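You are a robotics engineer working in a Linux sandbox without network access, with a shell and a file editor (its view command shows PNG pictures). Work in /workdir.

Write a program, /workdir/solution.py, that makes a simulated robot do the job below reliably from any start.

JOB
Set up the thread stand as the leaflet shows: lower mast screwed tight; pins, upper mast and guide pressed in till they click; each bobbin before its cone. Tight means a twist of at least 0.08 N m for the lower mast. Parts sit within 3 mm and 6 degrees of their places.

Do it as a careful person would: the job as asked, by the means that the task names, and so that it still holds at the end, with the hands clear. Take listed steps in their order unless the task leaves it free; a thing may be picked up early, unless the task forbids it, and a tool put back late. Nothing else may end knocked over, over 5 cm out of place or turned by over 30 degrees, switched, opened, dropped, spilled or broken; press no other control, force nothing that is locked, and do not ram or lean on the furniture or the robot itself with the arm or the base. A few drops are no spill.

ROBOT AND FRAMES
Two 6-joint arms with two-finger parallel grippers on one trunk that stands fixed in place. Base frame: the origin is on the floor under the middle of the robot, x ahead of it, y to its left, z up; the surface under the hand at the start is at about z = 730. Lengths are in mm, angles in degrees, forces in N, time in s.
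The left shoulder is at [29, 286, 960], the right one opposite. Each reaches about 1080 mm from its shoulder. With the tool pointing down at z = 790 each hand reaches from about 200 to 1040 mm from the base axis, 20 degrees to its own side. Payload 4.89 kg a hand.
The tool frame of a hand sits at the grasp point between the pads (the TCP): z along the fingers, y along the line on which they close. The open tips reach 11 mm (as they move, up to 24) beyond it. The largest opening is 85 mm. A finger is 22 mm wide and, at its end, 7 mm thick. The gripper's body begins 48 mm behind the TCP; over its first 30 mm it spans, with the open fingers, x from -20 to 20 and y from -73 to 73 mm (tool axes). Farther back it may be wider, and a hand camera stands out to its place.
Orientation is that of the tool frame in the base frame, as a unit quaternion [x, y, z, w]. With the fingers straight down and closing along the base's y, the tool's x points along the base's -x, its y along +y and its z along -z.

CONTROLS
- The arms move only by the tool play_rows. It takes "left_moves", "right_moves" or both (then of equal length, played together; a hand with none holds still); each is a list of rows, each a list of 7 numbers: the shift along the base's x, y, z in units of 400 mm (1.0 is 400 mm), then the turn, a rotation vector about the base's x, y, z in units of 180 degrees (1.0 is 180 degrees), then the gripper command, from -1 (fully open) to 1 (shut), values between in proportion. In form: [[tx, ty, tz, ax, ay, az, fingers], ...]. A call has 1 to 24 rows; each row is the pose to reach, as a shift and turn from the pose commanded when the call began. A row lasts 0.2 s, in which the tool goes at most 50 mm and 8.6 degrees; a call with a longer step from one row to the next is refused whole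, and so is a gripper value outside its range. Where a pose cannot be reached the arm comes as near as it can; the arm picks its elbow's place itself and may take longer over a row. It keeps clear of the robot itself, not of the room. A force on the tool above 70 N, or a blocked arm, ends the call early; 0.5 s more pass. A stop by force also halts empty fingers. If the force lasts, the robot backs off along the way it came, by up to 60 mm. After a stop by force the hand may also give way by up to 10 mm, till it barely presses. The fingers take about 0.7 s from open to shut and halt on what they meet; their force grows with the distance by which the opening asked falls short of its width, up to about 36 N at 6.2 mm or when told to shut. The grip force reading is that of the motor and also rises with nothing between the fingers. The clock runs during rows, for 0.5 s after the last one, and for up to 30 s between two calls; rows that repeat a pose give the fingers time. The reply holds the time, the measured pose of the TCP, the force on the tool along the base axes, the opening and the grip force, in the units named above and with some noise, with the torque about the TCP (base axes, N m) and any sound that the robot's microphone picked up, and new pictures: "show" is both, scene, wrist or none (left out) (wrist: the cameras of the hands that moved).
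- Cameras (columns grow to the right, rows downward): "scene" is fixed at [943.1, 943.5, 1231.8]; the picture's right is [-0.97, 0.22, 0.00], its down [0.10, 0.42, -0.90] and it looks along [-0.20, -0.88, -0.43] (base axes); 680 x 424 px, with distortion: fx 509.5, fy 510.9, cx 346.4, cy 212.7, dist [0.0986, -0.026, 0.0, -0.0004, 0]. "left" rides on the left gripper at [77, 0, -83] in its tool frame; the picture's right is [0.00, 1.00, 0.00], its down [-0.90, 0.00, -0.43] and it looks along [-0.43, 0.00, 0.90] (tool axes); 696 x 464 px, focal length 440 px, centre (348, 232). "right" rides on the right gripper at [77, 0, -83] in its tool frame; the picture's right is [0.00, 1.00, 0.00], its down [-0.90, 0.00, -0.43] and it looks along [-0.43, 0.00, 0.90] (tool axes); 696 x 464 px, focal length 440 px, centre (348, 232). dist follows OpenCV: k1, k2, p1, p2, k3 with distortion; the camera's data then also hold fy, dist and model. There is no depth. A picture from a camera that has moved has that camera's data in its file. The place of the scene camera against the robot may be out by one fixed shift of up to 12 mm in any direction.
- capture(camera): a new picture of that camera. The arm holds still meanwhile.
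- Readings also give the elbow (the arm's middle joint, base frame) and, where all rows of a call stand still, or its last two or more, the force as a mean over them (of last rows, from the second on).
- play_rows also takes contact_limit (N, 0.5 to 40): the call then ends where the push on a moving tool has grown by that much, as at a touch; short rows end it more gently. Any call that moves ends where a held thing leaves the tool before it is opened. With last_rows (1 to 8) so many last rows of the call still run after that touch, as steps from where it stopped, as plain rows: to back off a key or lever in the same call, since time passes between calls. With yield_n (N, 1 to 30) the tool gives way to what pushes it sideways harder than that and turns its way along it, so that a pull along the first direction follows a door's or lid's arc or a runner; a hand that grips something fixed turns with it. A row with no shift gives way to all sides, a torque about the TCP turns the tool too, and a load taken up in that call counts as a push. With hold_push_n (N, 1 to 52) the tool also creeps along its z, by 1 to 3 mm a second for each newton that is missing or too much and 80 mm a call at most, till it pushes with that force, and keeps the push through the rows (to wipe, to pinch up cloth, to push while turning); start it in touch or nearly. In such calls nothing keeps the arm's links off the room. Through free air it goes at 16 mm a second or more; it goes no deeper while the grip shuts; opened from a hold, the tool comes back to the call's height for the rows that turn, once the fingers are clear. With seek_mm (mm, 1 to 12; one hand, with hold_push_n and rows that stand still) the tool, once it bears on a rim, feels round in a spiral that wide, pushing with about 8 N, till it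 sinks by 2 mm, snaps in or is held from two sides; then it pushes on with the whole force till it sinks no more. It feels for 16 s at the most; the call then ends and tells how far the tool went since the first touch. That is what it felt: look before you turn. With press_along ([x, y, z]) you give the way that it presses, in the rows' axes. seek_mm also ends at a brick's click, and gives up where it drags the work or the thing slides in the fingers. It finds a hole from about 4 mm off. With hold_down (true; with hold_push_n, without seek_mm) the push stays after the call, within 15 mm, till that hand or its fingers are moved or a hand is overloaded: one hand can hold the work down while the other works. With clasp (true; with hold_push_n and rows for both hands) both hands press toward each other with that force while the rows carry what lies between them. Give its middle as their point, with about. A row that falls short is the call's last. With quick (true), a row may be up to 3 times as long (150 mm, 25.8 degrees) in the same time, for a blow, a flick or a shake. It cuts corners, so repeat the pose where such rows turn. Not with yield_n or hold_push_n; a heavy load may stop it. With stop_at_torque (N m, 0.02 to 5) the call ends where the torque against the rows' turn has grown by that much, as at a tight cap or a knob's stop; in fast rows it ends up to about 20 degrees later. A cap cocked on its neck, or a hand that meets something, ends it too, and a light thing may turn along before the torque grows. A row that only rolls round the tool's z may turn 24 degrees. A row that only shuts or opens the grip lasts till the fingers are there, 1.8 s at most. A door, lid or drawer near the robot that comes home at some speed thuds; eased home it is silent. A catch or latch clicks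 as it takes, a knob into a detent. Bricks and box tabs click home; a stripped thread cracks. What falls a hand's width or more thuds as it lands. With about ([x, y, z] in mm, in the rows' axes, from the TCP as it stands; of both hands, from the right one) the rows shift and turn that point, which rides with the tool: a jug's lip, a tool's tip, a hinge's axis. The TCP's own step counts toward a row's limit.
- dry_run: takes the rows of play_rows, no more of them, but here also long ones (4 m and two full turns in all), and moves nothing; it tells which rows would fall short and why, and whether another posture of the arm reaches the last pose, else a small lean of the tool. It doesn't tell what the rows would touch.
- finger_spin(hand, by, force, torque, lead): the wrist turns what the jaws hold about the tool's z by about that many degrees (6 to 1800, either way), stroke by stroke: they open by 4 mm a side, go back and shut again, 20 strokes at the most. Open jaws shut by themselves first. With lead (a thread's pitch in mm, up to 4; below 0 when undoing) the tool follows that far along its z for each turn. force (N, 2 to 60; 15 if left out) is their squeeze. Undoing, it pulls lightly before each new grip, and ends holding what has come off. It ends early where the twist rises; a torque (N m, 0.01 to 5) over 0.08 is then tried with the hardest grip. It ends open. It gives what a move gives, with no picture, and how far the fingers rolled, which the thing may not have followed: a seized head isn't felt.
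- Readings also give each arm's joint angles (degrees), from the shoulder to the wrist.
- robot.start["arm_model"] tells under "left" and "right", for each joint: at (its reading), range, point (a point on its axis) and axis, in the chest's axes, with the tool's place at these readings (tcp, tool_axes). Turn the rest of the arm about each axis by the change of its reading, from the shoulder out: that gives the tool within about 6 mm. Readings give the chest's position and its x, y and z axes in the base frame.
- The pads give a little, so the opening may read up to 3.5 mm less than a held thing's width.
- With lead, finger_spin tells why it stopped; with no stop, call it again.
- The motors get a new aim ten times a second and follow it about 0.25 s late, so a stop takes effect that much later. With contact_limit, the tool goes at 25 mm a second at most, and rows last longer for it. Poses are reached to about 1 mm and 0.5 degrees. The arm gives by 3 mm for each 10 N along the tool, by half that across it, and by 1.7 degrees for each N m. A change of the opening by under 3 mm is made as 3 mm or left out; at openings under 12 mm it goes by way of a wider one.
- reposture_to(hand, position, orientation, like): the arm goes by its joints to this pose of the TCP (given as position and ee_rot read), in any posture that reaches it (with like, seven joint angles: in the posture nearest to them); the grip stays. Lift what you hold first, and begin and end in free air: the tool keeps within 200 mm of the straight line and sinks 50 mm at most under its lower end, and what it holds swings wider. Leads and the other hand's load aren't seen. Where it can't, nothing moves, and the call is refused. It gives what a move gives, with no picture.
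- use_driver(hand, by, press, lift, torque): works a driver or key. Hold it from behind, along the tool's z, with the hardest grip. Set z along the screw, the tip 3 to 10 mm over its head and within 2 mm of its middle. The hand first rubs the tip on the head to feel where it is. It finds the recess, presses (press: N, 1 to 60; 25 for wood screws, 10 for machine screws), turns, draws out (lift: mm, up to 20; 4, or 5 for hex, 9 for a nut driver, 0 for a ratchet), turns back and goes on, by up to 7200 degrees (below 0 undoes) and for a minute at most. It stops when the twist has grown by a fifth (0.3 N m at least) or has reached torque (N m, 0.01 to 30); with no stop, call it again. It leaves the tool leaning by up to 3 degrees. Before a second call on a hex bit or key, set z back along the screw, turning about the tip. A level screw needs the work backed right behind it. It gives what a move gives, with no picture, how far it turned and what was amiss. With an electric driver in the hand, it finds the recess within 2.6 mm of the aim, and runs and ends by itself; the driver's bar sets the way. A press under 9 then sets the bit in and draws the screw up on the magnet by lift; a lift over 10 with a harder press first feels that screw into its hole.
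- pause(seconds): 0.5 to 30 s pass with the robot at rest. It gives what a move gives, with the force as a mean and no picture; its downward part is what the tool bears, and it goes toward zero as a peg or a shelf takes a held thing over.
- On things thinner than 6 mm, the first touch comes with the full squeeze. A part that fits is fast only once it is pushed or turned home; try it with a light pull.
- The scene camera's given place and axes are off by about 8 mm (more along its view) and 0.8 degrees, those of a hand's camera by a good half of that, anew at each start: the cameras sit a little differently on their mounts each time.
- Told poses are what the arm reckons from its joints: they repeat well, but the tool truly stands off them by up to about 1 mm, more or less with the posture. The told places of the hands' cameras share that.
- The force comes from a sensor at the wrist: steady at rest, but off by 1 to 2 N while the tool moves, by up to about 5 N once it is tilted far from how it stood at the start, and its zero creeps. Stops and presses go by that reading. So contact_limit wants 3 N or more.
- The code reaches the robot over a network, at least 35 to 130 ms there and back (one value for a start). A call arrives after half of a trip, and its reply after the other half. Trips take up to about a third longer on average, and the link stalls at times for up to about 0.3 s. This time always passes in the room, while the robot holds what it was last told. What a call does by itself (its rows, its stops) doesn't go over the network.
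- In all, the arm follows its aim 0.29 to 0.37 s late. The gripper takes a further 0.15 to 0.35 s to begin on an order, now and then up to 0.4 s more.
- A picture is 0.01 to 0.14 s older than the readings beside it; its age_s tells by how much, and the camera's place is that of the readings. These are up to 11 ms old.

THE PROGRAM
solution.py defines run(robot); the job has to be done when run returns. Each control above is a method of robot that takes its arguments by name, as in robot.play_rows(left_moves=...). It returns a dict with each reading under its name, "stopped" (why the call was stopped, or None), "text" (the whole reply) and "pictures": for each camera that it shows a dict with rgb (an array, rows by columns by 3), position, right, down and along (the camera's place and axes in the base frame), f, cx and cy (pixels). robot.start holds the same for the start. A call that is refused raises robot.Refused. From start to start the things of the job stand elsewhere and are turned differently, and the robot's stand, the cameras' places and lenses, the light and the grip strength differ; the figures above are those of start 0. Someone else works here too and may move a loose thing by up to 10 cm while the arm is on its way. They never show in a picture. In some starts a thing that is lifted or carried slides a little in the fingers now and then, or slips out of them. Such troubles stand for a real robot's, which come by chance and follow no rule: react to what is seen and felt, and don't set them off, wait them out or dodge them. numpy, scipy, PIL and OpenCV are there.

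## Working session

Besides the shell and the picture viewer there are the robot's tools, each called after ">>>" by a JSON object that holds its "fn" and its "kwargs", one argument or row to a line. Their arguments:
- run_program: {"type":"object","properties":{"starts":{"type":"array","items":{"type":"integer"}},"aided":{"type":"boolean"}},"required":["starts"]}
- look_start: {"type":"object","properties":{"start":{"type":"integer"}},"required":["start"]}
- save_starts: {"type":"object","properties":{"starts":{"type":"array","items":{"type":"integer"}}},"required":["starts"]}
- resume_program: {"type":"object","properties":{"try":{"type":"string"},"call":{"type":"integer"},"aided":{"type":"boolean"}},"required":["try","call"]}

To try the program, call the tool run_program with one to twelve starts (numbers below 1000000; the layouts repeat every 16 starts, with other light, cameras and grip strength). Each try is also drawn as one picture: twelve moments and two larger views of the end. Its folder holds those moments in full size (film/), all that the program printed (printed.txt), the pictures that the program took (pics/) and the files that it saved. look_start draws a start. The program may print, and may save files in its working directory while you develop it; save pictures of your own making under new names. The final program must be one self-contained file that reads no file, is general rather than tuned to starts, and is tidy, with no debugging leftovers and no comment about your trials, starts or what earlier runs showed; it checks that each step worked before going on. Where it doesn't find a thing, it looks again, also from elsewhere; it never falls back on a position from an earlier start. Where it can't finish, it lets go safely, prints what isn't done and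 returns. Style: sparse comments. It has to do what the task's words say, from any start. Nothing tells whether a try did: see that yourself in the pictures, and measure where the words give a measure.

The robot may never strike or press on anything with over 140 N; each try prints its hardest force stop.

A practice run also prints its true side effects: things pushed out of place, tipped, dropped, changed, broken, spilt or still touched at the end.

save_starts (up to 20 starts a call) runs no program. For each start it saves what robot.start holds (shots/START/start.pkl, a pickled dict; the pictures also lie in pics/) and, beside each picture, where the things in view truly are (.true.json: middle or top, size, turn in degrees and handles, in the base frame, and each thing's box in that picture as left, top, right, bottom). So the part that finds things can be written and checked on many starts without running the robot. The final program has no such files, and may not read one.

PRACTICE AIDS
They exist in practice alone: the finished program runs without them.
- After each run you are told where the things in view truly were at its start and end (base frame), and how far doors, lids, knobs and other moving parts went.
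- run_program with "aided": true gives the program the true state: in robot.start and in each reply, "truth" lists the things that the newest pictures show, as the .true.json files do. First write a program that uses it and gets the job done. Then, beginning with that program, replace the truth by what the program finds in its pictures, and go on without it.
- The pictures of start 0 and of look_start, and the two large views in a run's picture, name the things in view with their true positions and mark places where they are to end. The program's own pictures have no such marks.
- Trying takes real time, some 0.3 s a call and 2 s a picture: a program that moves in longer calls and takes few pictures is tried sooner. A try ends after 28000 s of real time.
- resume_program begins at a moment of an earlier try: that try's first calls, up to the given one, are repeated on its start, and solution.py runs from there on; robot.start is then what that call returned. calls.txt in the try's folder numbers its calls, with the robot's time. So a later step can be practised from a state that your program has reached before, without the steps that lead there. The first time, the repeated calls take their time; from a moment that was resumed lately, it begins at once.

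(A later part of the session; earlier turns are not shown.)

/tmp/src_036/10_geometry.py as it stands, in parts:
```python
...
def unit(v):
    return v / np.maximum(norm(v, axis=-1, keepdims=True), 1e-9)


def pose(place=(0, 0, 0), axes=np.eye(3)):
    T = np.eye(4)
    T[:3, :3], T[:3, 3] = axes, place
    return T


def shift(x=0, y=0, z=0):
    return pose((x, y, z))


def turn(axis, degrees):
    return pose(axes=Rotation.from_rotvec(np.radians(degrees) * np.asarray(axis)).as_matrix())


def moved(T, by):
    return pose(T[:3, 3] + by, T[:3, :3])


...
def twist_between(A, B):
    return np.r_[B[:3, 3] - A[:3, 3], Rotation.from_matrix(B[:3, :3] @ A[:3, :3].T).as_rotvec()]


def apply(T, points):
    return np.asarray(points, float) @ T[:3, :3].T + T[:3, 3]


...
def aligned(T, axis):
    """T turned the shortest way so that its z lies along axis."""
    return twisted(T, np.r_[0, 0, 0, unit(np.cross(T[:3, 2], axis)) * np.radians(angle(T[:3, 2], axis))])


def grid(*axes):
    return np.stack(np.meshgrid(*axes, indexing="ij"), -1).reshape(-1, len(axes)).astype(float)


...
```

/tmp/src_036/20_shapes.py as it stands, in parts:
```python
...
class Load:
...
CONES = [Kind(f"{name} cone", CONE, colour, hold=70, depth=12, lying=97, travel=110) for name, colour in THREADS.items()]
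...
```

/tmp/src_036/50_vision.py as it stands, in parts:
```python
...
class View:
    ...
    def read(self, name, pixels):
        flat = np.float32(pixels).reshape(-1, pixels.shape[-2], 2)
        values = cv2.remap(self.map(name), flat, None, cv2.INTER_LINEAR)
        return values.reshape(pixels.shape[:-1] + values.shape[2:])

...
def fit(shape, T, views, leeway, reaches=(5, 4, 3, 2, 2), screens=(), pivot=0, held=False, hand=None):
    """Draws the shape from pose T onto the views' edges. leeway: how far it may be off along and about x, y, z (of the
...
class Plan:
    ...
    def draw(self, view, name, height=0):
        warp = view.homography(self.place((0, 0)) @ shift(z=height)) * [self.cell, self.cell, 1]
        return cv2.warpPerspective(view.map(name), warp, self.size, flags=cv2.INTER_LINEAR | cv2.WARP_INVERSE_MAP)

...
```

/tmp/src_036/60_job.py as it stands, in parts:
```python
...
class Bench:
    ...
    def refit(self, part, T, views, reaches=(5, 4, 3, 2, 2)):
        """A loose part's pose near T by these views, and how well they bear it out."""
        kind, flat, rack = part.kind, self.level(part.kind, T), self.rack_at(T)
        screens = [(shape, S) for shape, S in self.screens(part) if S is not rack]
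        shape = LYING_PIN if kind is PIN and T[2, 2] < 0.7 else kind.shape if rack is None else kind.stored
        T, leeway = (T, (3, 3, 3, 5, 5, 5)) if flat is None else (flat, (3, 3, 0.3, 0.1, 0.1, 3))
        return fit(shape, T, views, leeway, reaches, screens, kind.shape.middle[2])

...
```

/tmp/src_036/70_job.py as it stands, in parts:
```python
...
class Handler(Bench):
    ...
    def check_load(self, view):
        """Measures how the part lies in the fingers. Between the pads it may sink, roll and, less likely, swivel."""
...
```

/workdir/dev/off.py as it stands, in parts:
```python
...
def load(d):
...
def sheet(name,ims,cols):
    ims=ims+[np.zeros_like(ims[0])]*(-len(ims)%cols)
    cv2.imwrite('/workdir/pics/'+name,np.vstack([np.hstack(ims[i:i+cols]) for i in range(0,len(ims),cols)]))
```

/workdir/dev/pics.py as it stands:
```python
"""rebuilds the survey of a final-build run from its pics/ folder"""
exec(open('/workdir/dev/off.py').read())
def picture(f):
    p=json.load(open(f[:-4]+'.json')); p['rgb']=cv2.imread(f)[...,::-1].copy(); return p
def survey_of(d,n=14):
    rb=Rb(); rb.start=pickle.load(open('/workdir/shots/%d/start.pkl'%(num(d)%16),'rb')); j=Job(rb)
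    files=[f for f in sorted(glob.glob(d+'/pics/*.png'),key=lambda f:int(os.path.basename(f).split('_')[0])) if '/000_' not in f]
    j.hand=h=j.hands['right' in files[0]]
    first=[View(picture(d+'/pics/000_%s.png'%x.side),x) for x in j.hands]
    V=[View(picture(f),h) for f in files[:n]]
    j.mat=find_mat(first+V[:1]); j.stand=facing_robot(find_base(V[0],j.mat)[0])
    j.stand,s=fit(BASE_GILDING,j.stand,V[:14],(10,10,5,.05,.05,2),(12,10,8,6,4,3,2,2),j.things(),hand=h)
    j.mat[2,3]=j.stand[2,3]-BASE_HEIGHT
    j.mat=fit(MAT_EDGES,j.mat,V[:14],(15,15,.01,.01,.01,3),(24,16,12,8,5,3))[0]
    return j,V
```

View /workdir/pics/m222.png

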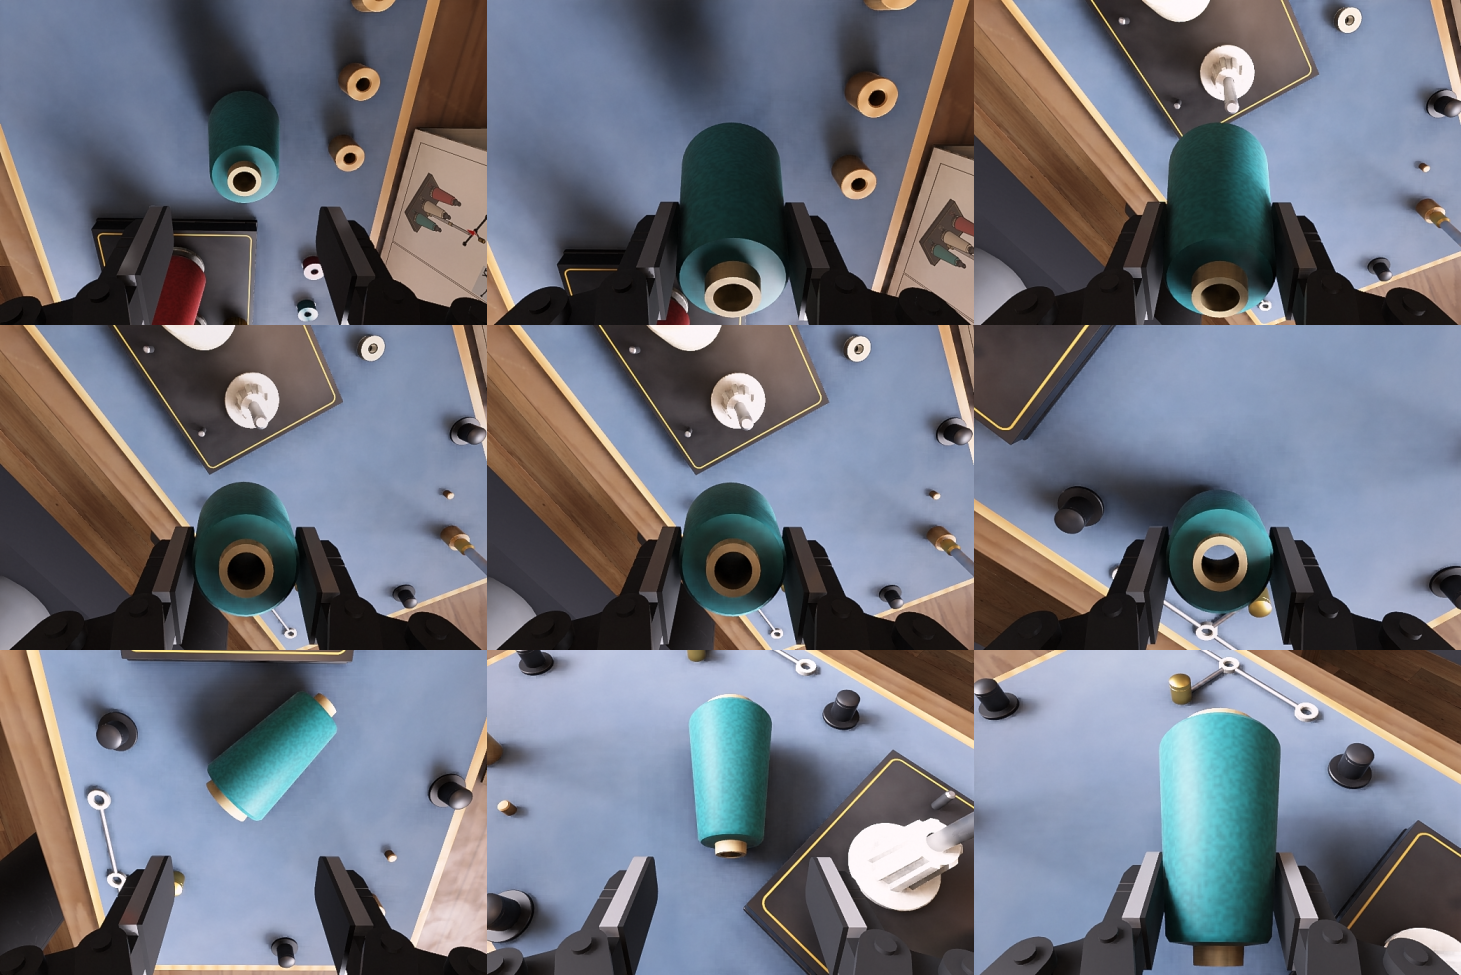

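```bash
cd /workdir && cat > /tmp/r222.py <<'EOF'
exec(open('/workdir/dev/pics.py').read())
d='/workdir/runs/037_start222'
j,V=survey_of(d)
h=j.hand; kind=CONES[2]; part=j.parts[9]
h.opening=41
P={n:View(picture(d+'/pics/%s_left.png'%n),h) for n in '224 230 232 247 255 264'.split()}
a=P['224']; T0=pose([485,765,739.]); T,s=j.refit(part,T0,[a],(12,10,8,6,4,3,2)); print(s,T[:3,3])
inside=inv(moved(P['230'].tool,-30*Z))@T
h.load=Load(part,inside,41)
middle=inside@shift(z=h.load.hold); h.load.inside=moved(aligned(middle,middle[:3,2]*[1,0,1]),-middle[1,3]*Y)@shift(z=-h.load.hold)
ims=[]
I0=h.load.inside
for n in '232 247 255 264'.split():
    v=P[n]; t=time.time(); j.check_load(v); print('  ',n,round(time.time()-t,1))
    mid=apply(I0,70*Z); down=unit(-v.tool[2,:3]*[1,0,1]); R=[]
    for sunk,sw in grid(range(-3,40,3),range(-30,31,5)):
        S=shift(*mid+sunk*down)@turn(Y,sw)@shift(*-mid)@I0
        T,s=fit(kind.shape,v.tool@S,[v],(2,.5,2,.4,2,.4),(8,6,4,2),[],70,held=True); R.append((s,sunk,sw,inv(v.tool)@T))
    R.sort(key=lambda r:-r[0])
    for s,su,sw,I in R[:4]:
        dd=twist_between(I0@shift(z=70),I@shift(z=70)); print('     %.2f'%s,su,sw,dd[:3],np.degrees(dd[3:]))
    im=draw(v,kind.shape,v.tool@h.load.inside,k=2); im=draw(v,kind.shape,v.tool@R[0][3],im,(0,255,0),2); ims.append(im[300:,400:1000])
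sheet('f222.png',ims,2)
EOF
OMP_NUM_THREADS=1 python3 /tmp/r222.py; sed -n 1,150p src/50_vision.py
```

```text
0.906002986154239 [484.48 765.58 738.74]
 hand 0.86 0.86 [-0.2 -0.4 -0.3] -0.1    232 0.0
     0.87 0.0 5.0 [-0.25 -0.43 -0.31] [-0.05 -0.06 -0.  ]
     0.86 0.0 0.0 [-0.22 -0.43 -0.34] [-0.06 -0.11 -0.  ]
     0.78 -3.0 -5.0 [-0.22 -0.43 -0.39] [-0.07 -0.28  0.  ]
     0.57 3.0 0.0 [ 1.11 -0.46  0.62] [-0.09 -1.81 -0.  ]
 hand 0.31 0.31 [0.1 0.1 0.1] -0.0    247 0.5
     0.88 6.0 -25.0 [ 0.9 -0.4  7.6] [  0.09 -24.14   0.02]
     0.88 9.0 -25.0 [ 0.86 -0.4   7.65] [  0.09 -24.13   0.02]
     0.88 9.0 -20.0 [ 0.85 -0.4   7.67] [  0.09 -24.11   0.02]
     0.88 12.0 -20.0 [ 0.82 -0.4   7.72] [  0.09 -24.1    0.02]
 hand 0.29 0.29 [0.3 0.  0.1] -0.1    255 0.4
     0.88 6.0 -25.0 [ 0.91 -0.41  7.63] [  0.07 -24.53   0.02]
     0.88 9.0 -25.0 [ 0.87 -0.41  7.68] [  0.07 -24.51   0.02]
     0.88 9.0 -20.0 [ 0.86 -0.41  7.7 ] [  0.07 -24.48   0.02]
     0.87 12.0 -20.0 [ 0.82 -0.41  7.76] [  0.07 -24.47   0.02]
 hand 0.30 0.30 [ 0.   0.1 -0.2] -0.2    264 0.4
     0.86 12.0 -30.0 [ 1.06 -0.41  7.86] [  0.05 -28.65   0.01]
     0.85 9.0 -30.0 [ 1.1  -0.42  7.8 ] [  0.06 -28.65   0.01]
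     0.85 6.0 -30.0 [ 1.15 -0.41  7.74] [  0.06 -28.67   0.01]
     0.85 9.0 -25.0 [ 1.1  -0.42  7.81] [  0.05 -28.61   0.02]
# ---------------------------------------------------------------- seeing

class View:
    def __init__(self, picture, hand):
        self.picture, self.hand, self.opening = picture, hand, hand.opening
        axes = Rotation.from_matrix(np.c_[picture["right"], picture["down"], picture["along"]]).as_matrix()
        self.told = pose(picture["position"], axes)
        self.tool = self.told @ inv(CAMERA)
        self.lens = np.array([[picture["f"], 0, picture["cx"]], [0, picture["f"], picture["cy"]], [0, 0, 1]])
        self.maps, self.changes = {}, None

    @property
    def camera(self):
        return self.told @ self.hand.mount

    def project(self, points):
        camera = self.camera
        q = (points - camera[:3, 3]) @ camera[:3, :3]
        return np.clip(q[..., :2] / np.maximum(q[..., 2:], 1), -1.5, 1.5) * self.lens[0, 0] + self.lens[:2, 2]

    def homography(self, plane):
        return self.lens @ (inv(self.camera) @ plane)[:3, [0, 1, 3]]

    def compare(self, earlier, plane):
        """Makes changes: this view with all blanked out that an earlier one from the same place showed too."""
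        now, warp = self.map("tone"), self.homography(plane) @ inv(earlier.homography(plane))
        before, seen = (cv2.warpPerspective(earlier.map(name), warp, now.shape[1::-1]) for name in ("tone", "open"))
        seen *= self.map("open")
        before *= np.median(now[seen > 0.9] / before[seen > 0.9], 0)
        self.changes = View(self.picture, self.hand)
        self.changes.maps = {"open": seen, "tone": now - np.clip(now, cv2.erode(before, None), cv2.dilate(before, None))}

    def map(self, name):
        if name not in self.maps:
            is_mask = name in ("open", "around load")
            self.maps[name] = self.unhidden(name == "around load") if is_mask else self.filtered(name)
        return self.maps[name]

    def read(self, name, pixels):
        flat = np.float32(pixels).reshape(-1, pixels.shape[-2], 2)
        values = cv2.remap(self.map(name), flat, None, cv2.INTER_LINEAR)
        return values.reshape(pixels.shape[:-1] + values.shape[2:])

    def sees(self, points):
        return self.read("open", self.project(points)) > 0.9

    def colour(self, points):
        r, g, b = np.log(self.read("tone", self.project(points)) ** 2 + 2).T
        return np.median([g, r - g, b - g], 1)

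    def unhidden(self, holding):
        """1 where the fingers don't hide the scene."""
        mask = np.zeros(self.picture["rgb"].shape[:2], np.float32)
        mask[4:-4, 4:-4] = 1
        y, z = self.opening / 2, fingertip(self.opening)
        back = 6 if holding else -12
        for block in (grid([back, 12], [y - 0.5, y + 14], [z + 1, z - 50]),
                      grid([back, 14], [y + 6, y + 36], [z - 38, z - 60]),
                      np.r_[grid([back * 1.7, 20], [y + 14], [z - 34]), grid([back * 1.7, 20], [y / 2 + 4], [-60])]):
            for side in (-1, 1):
                corners = self.project(apply(self.tool, block * [1, side, 1]))
                cv2.fillConvexPoly(mask, cv2.convexHull(np.int32(corners)), 0)
        return mask

    def filtered(self, name):
        rgb = cv2.GaussianBlur(np.float32(self.picture["rgb"]), (0, 0), 0.7)
        if name == "tone":
            return np.sqrt(rgb + 4)
        if name == "gilt":
            return cv2.morphologyEx((rgb[..., 0] + rgb[..., 1]) / 2 - rgb[..., 2], cv2.MORPH_TOPHAT, np.ones((11, 11))) / 40
        r, _, b = cv2.split(np.log(rgb + 6))
        lit = np.clip((b - np.median(b) + 0.3) / 0.5, 0, 1)
        warm, cool = np.percentile((b - r)[lit > 0.5], (25, 96))
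        return lit * np.clip((b - r - warm) / max(cool - warm, 0.3), 0, 1)


def match_edges(view, shape, T, reach, held, screens):
    """Looks across each edge of the shape at pose T for the picture's edge (for the gilding: its line).
    Returns the points, the pixels a millimetre's move of each would make, the misses in pixels and the strengths."""
    camera = view.camera
    points, ways = shape.outline(apply(inv(T), camera[:3, 3]))
    points, ways = apply(T, points), ways @ T[:3, :3].T
    pixels = view.project(points)
    keep = (view.read("around load" if held else "open", pixels) > 0.9) & in_sight(points, camera[:3, 3], screens)
    points, ways, pixels = points[keep], ways[keep], pixels[keep]
    if not len(points):
        return points, points, np.zeros(0), np.zeros(0)
    along = unit(view.project(points + 0.1 * ways) - pixels)
    across = along[:, ::-1] * [1, -1]
    offsets = np.arange(-reach - 1, reach + 1.1, 0.5)
    probes = pixels[:, None] + offsets[:, None] * across[:, None]
    if shape is BASE_GILDING:
        signal = sum(view.read("gilt", probes + d * along[:, None]) for d in (-1, 0, 1)) / 3
        signal = (signal[:, :-2] + signal[:, 1:-1] + signal[:, 2:]) / 3
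    elif shape is MAT_EDGES:
        blue = view.read("blue", probes)
        signal = 8 * abs(blue[:, 2:] - blue[:, :-2])
    else:
        tone = sum(view.read("tone", probes + d * along[:, None]) for d in (-1, 0, 1)) / 3
        signal = norm(tone[:, 2:] - tone[:, :-2], axis=2) / 0.6
    if isinstance(shape, Band):
        radius = across * view.lens[0, 0] * shape.radius / norm(points - camera[:3, 3], axis=1, keepdims=True)
        gleam = view.project(points + shape.radius / 2 * Z) - pixels
        left, *middle, right = (view.read("tone", probes[:, 1:-1] + (gleam + f * radius)[:, None]).sum(2)
                                for f in (-1.3, -0.5, -0.25, 0, 0.25, 0.5, 1.3))
        band = np.maximum(np.mean(middle, 0) - (left + right) / 2 - abs(left - right) / 4, 0) / 2
        signal = np.where(abs(ways @ T[:3, 2:3]) > 0.9, band, signal)
    before, middle, after, offsets = signal[:, :-2], signal[:, 1:-1], signal[:, 2:], offsets[2:-2]
    peaks = np.where((middle >= before) & (middle > after), middle / (middle + 1), 0)
    pick = np.arange(len(points)), np.argmax(peaks * np.exp(-0.5 * (offsets / reach) ** 2), 1)
    bow = np.maximum(2 * middle[pick] - before[pick] - after[pick], 1e-6)
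    miss = offsets[pick[1]] + np.clip(0.25 * (after[pick] - before[pick]) / bow, -0.25, 0.25)
    pull = np.stack([np.sum((view.project(points + 0.1 * d) - pixels) * across, 1) for d in (X, Y, Z)], 1) / 0.1
    return points, pull, miss, np.minimum(2 * peaks[pick], 1)


def fit(shape, T, views, leeway, reaches=(5, 4, 3, 2, 2), screens=(), pivot=0, held=False, hand=None):
    """Draws the shape from pose T onto the views' edges. leeway: how far it may be off along and about x, y, z (of the
    tool if held, else of the base frame), turning at the height pivot. With a hand, its camera's mount is fitted too.
    Returns the pose and the share of its edges that the pictures bear out."""
    frame = views[0].tool[:3, :3] if held else np.eye(3)
    spread = np.r_[leeway[:3], np.radians(leeway[3:])]
    prior = np.zeros((12, 12))
    prior[:6, :6] = np.kron(np.eye(2), frame.T) / spread[:, None]
    prior[6:, 6:] = np.diag(np.repeat([1 / 5, 1 / 0.01] if hand else [1e4, 1e4], 3))
    start = now = T @ shift(z=pivot)
    for reach in reaches:
        rows, misses, strengths = [], [], []
        for view in views:
            points, pull, miss, strength = match_edges(view, shape, now @ shift(z=-pivot), reach, held, screens)
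            axes, eye = view.camera[:3, :3], view.camera[:3, 3]
            rows.append(np.c_[pull, np.cross(points - now[:3, 3], pull), -pull @ axes, -np.cross(points - eye, pull) @ axes])
            misses.append(miss)
            strengths.append(strength)
        if sum(map(len, rows)) < 12:
            return T, 0
        rows, misses, strengths = np.vstack(rows), np.concatenate(misses), np.concatenate(strengths)
        back = prior @ np.r_[twist_between(now, start), twist_between(hand.mount, np.eye(4)) if hand else np.zeros(6)]
        step = np.zeros(12)
        for slack in (reach, reach / 2, reach / 4, reach / 4):
            weights = strengths / (1 + ((misses - rows @ step) / slack) ** 2) / 2
            step = np.linalg.solve(rows.T * weights @ rows + prior.T @ prior, rows.T * weights @ misses + prior.T @ back)
        now = twisted(now, step[:6])
        if hand:
            hand.mount = hand.mount @ twisted(np.eye(4), step[6:])
    return now @ shift(z=-pivot), np.mean(strengths * np.exp(-0.5 * (misses - rows @ step) ** 2))


def best_of(fits):
    return max(fits, key=lambda found: found[1])
```

View /workdir/pics/f222.png

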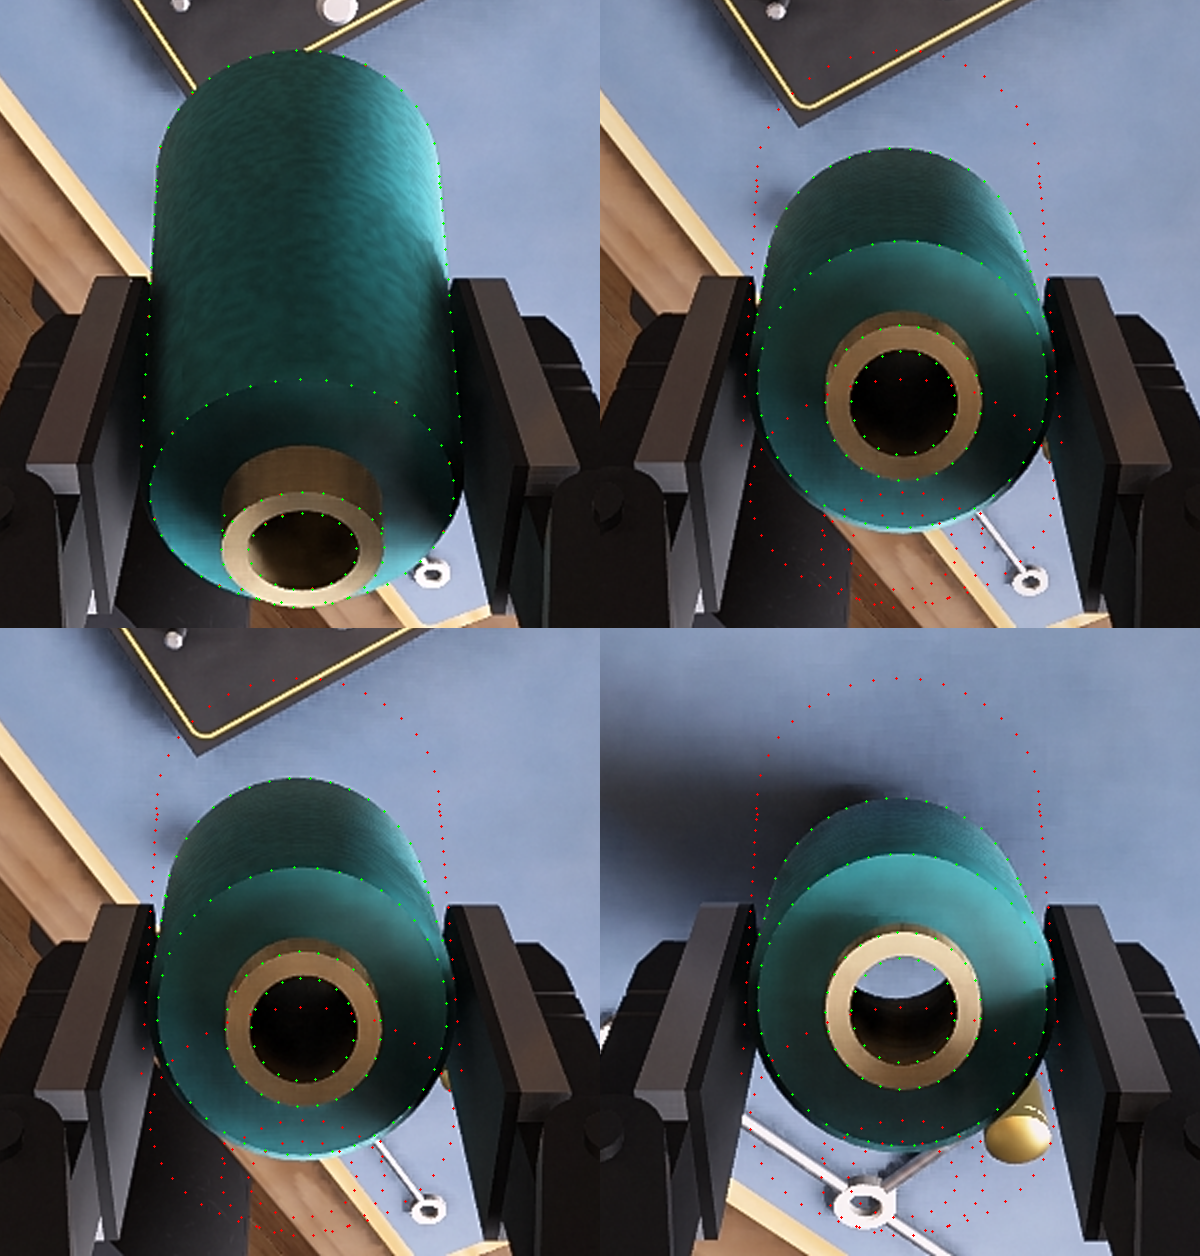

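```bash
cd /workdir && ls dev; cat dev/ed.py; cat dev/restore.py; cat dev/rec.py; cat dev/slip.py; cat dev/mock2.py
```

```text
build.sh
cal0.py
calls.py
cands.py
cases
cases.py
det.py
det1.py
det2.py
drop.py
e1.py
e2.py
e3.py
ed.py
layouts.pkl
meas.py
mk_drop2.py
mkcases.py
mklay.py
mock.py
mock2.py
mont.py
off.py
opts.py
pics.py
push.py
rec.py
restore.py
resume.py
sets.pkl
sets.py
slip.py
st019.pkl
sum.py
t_back.py
t_drop.py
t_settle.py
why.py
x_photo.py
x_reach.py
x_width.py
xlib.py
def sub(f,a,b,n=1):
    t=open(f).read(); assert t.count(a)>=1,(f,a); assert n==0 or t.count(a)==n,(f,a,t.count(a)); open(f,'w').write(t.replace(a,b))
G,S,A,R,V,B,J=['/workdir/src/%s.py'%s for s in ('10_geometry','20_shapes','30_arm','40_room','50_vision','60_job','70_job')]
"""helpers for building resuming solutions"""
import pickle,base64,subprocess,cv2
def first_views(run):
    r=pickle.load(open('/workdir/runs/'+run+'/rec.pkl','rb'))
    if r.get('first'): return r['first']
    n=next(i for i,v in enumerate(r['views']) if any(T is not None for T,_ in v['parts']))
    return [dict(side=v['side'],opening=v['opening'],picture={**v['picture'],'rgb':cv2.imencode('.jpg',v['picture']['rgb'],[1,98])[1]}) for v in r['views'][:n]]
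def build(st,extra='',tails=()):
    open('/tmp/resume_tail.py','w').write('''
import base64 as _b
_ST=_pk.loads(_b.b64decode(%r))
_FIRST.extend(_ST['first'])
def _bearings(self):
    self.mat,self.stand=_ST['mat'],_ST['stand']; self.racks=[([STUD,PIN_CUP,MAST_CUP][c],T) for c,T in _ST['racks']]
    for p,(T,s) in zip(self.parts,_ST['parts']): p.pose,p.seated=T,s
    for h in self.hands:
        h.mount,h.calibrated,h.fingers=_ST['mounts'][h.side],_ST['cal'][h.side],_ST['fingers'][h.side]
        if h.side==_ST['side']: self.hand=h
    V=[]
    for v in _ST['first']:
        w=View({**v['picture'],'rgb':cv2.imdecode(v['picture']['rgb'],1)},self.hands[v['side']=='right']); w.opening=v['opening']; V.append(w)
    self.first_views=V
Job.get_bearings=_bearings
_note=Hand.note
def _note2(self,reply,aim=None):
    if self.side+'_opening' not in reply: reply={**_ST['reply'],**{k:v for k,v in reply.items() if k=='pictures'}}
    return _note(self,reply,aim)
Hand.note=_note2
'''%(base64.b64encode(pickle.dumps(st)),)+extra)
    subprocess.check_call(['/workdir/dev/build.sh','dev/rec.py','/tmp/resume_tail.py',*tails])


# ---- dev tail: records calls
import pickle as _pk, time as _time
np.set_printoptions(suppress=True)
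class _Rec:
    def __init__(s,r): s._r=r; s.start=r.start; s.Refused=r.Refused; s.log=[]
    def __getattr__(s,n):
        f=getattr(s._r,n)
        def g(**k):
            out=f(**k); s.log.append((n,k,out))
            for l in out.get('text','').splitlines():
                if l.startswith('heard') and 'snap' not in l: print('  !!',len(s.log),l)
            st=out.get('stopped')
            if st and 'as much as was asked' not in st and 'bears again' not in st and n!='finger_spin': print('  !!',len(s.log),st[:200])
            return out
        return g
_run=run
_snap=Hand.snap
_VIEWS=[]
def _snap2(self):
    before=self.pose; v=_snap(self); j=_JOB[0]
    _VIEWS.append(dict(call=len(self.robot.log),side=self.side,picture=v.picture,opening=v.opening,aim=before,truth=self.robot.log[-1][2].get('truth'),stand=j.stand,
        parts=[(p.pose,p.seated) for p in j.parts],racks=[([STUD,PIN_CUP,MAST_CUP].index(s),T) for s,T in j.racks],load=self.load and (j.parts.index(self.load.part),self.load.inside,self.load.width)))
    if j.hand.calibrated: print(' [v%d c%d]'%(len(_VIEWS)-1,len(self.robot.log)),end='')
    return v
Hand.snap=_snap2
_JOB=[]
_cmp=View.compare
def _cmp2(v,first,plane): _VIEWS[-1]['first']=_JOB[0].first_views.index(first); return _cmp(v,first,plane)
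View.compare=_cmp2
_spot=Job.spot
def _spot2(j,views,least=0.66):
    j.debug=[]; miss=j.missing(); _SPOTS.append(dict(view=len(_VIEWS),n=len(views),least=least,parts=[(p.pose,p.seated) for p in j.parts],misses=list(j.misses),stand=j.stand)); _spot(j,views,least)
    for name,s,n,T in sorted(j.debug,key=lambda d:-d[2])[:2]: print('   lying',name,'%.2f new %.2f'%(s,n),apply(inv(j.mat),T[:3,3]).round(),round(angle(T[:3,2],Z)))
    tr={(t['name'],*t['centre']):t for v in _VIEWS[-len(views):] for t in v['truth'] or []} if views and j.hand.reply['time_s']>100 else {}
    for p in miss:
        if p.pose is not None and tr:
            c=apply(p.pose,p.kind.shape.top/2*Z); t=min(tr.values(),key=lambda t:norm(t['centre']-c)); print('   TRUTH',t['name'],(t['centre']-c).round(1),t.get('tilt'))
Job.spot=_spot2
_SPOTS=[]
_init=Job.__init__
def _init2(self,r): _JOB.append(self); _init(self,r)
Job.__init__=_init2
_STATES=[]
_FIRST=[]
_do=Job.do_step
def _do2(j,kind,seat):
    if not _STATES or sum(s for _,s in _STATES[-1]["parts"])<j.done:
        _STATES.append(dict(call=len(j.robot.log),side=j.hand.side,stand=j.stand,parts=[(p.pose,p.seated) for p in j.parts],racks=[([STUD,PIN_CUP,MAST_CUP].index(s),T) for s,T in j.racks],mat=j.mat,
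            mounts={h.side:h.mount for h in j.hands},cal={h.side:h.calibrated for h in j.hands},fingers={h.side:h.fingers for h in j.hands}))
    return _do(j,kind,seat)
Job.do_step=_do2
def run(robot):
    r=_Rec(robot); t=_time.time()
    try: _run(r)
    finally:
        j=_JOB[0]
        log=[(n,k,{a:b for a,b in o.items() if a!='pictures'}) for n,k,o in r.log]
        _pk.dump(dict(spots=_SPOTS,first=_FIRST,states=_STATES,views=_VIEWS,log=log,start=robot.start,mounts={h.side:h.mount for h in j.hands},mat=j.mat,stand=j.stand),open('rec.pkl','wb'))
        print('real %.0f s, cpu %.0f s'%(_time.time()-t,_time.process_time()))

# ---- dev tail: lets some parts fall on their way, to practise the recovery
_DR={}
TRIES=6
_ins=Job.insert
def _ins2(j,seat):
    hand=j.hand
    if not _DR:
        rng=np.random.default_rng(int(j.robot.start['pictures']['left']['rgb'].sum())); _DR['rng']=rng
        _DR['steps']={int(rng.choice(s)) for s in DROPS}; print('DROPS',_DR['steps'])
    if j.done in _DR['steps']:
        _DR['steps'].discard(j.done); rng=_DR['rng']; load=hand.load; place=j.stand@seat; travel=load.part.kind.travel
        tool=j.tool_at(place,travel)
        poses=route(hand,j.sighting(moved(tool,(travel+10)*Z),place[:3,3]+travel*Z),j.ground()+j.obstacles(hand),0)
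        far=[norm(T[:3,3]-hand.aim[:3,3]) for T in poses]
        n=int(np.searchsorted(np.maximum.accumulate(far),rng.uniform(*FAR)))+1
        hand.play(poses[:min(n,len(poses)-2)])
        print(' DROP',load.part.kind.name,apply(inv(j.mat),hand.load_pose()[:3,3]).round())
        hand.set_fingers(load.width+10); hand.play([hand.aim]*2)
        raise Lost('dropped on purpose')
    return _ins(j,seat)
Job.insert=_ins2
_asm=Job.assemble
def _asm2(j):
    while j.done<18:
        try: _asm(j)
        except Lost as e:
            print('SKIP',e)
            if j.done in (0,1,2,3,16,17): raise
            if j.hand.load: j.get_rid()
            kind=STEPS[j.done][0]; p=min((p for p in j.parts if p.kind is kind and not p.seated),key=lambda p:p.pose is not None)
            p.seated=True
            if p.pose is None: p.pose=j.mat@shift(0,0,-300)
Job.assemble=_asm2
DROPS=[(0,1,2,3),(7,8,9),(16,17)]
FAR=(20,200)
"""mock2.py seed n step... : lays that step's part on its side at random places and mocks the step with retries"""
exec(open('/workdir/dev/mock.py').read().replace("__name__=='__main__'","0"))
seed,reps=int(sys.argv[1]),int(sys.argv[2])
def scene(step,rep):
    rng=np.random.default_rng([seed,step,rep]); n=int(rng.integers(16)); j=make(n)
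    for p,(k,s) in list(zip(j.parts,STEPS))[:step]: p.pose,p.seated=j.stand@shift(*s),True
    kind,seat=STEPS[step]; p=j.parts[step]; home=apply(inv(j.mat),p.pose[:3,3])*[1,1,0]; p.pose=None
    solids=solids_of(j.things())+furniture(j.mat)
    while p.pose is None:
        at=home+rng.uniform()**1.5*(apply(inv(j.mat)@j.stand,seat)-home)*[1,1,0]+rng.normal(0,30,3)*[1,1,0]; w=apply(j.mat,at)
        on=beyond(j.stand,(123,73),[w])[0]<0; ground=16 if on else 0 if abs(at[0])<430 and abs(at[1])<165 else -8.5
        T=moved(resting(kind.shape,kind.lying if kind is not GUIDE else 0,15,ground)[rng.integers(24)],w)
        gap=lambda T:min(clearance(kind.shape.balls_at(T)[None],solids)[0],clearance(kind.shape.balls_at(moved(T,3*Z))[None],j.ground())[0]-.5)
        if gap(T)>0 and at[1]>-190:
            d=turn(Z,rng.uniform(0,360))[:3,0]
            for _ in range(int(rng.uniform(0,30)) if ground==0 else 0):
                if gap(moved(T,2*d))>0 and beyond(j.mat,(430,165),[apply(T,kind.shape.middle)+2*d])[0]<0: T=moved(T,2*d)
            p.pose=T
    j.missing=lambda:[]; loose=j.loose; j.loose=lambda k:[q for q in loose(k) if k is not kind or q is p]
    shove=j.shove
    def shove2(q):
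        T=q.pose; s=next(j.shoves(q),None); r=shove(q)
        if s:
            T=moved(T,s[2]-8*unit(s[2]))
            while clearance(q.kind.shape.balls_at(T)[None],j.ground())[0]>.3: T=moved(T,-.2*Z)
            q.pose=T
        return r
    j.shove=shove2
    return n,j,p,seat
if __name__=='__main__':
  for step in map(int,sys.argv[3:]):
    for rep in range(reps):
        n,j,p,seat=scene(step,rep); kind=p.kind
        o=io.StringIO(); t=time.process_time(); at=apply(inv(j.mat),apply(p.pose,kind.shape.middle)).round(); yaw=heading((inv(j.mat)@p.pose)[:3,2])
        with contextlib.redirect_stdout(o):
            j.use(j.hands[0]); last=None
            for a in range(5):
                try:
                    if a: j.recover(kind,shift(*seat),a%3==0)
                    j.do_step(kind,shift(*seat)); break
                except Lost as e:
                    print('\nlost:',e)
                    state=pickle.dumps([q.pose for q in j.parts])
                    if state==last and not j.hand.load: break
                    last=state
        o=o.getvalue()
        print('ok  ' if p.seated else 'FAIL',step,rep,'L%d'%n,kind.name,at,round(yaw),'cpu%.0f'%(time.process_time()-t),' '.join(a[0]+b for a,c,b in re.findall(r'(left|right) cost (\S+) tilt (\S+)',o)),' '.join(re.findall(r'ASIDE \w+|SHOVE.*',o)),sorted(set(re.findall(r'lost: (.*)',o))),flush=True)
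```

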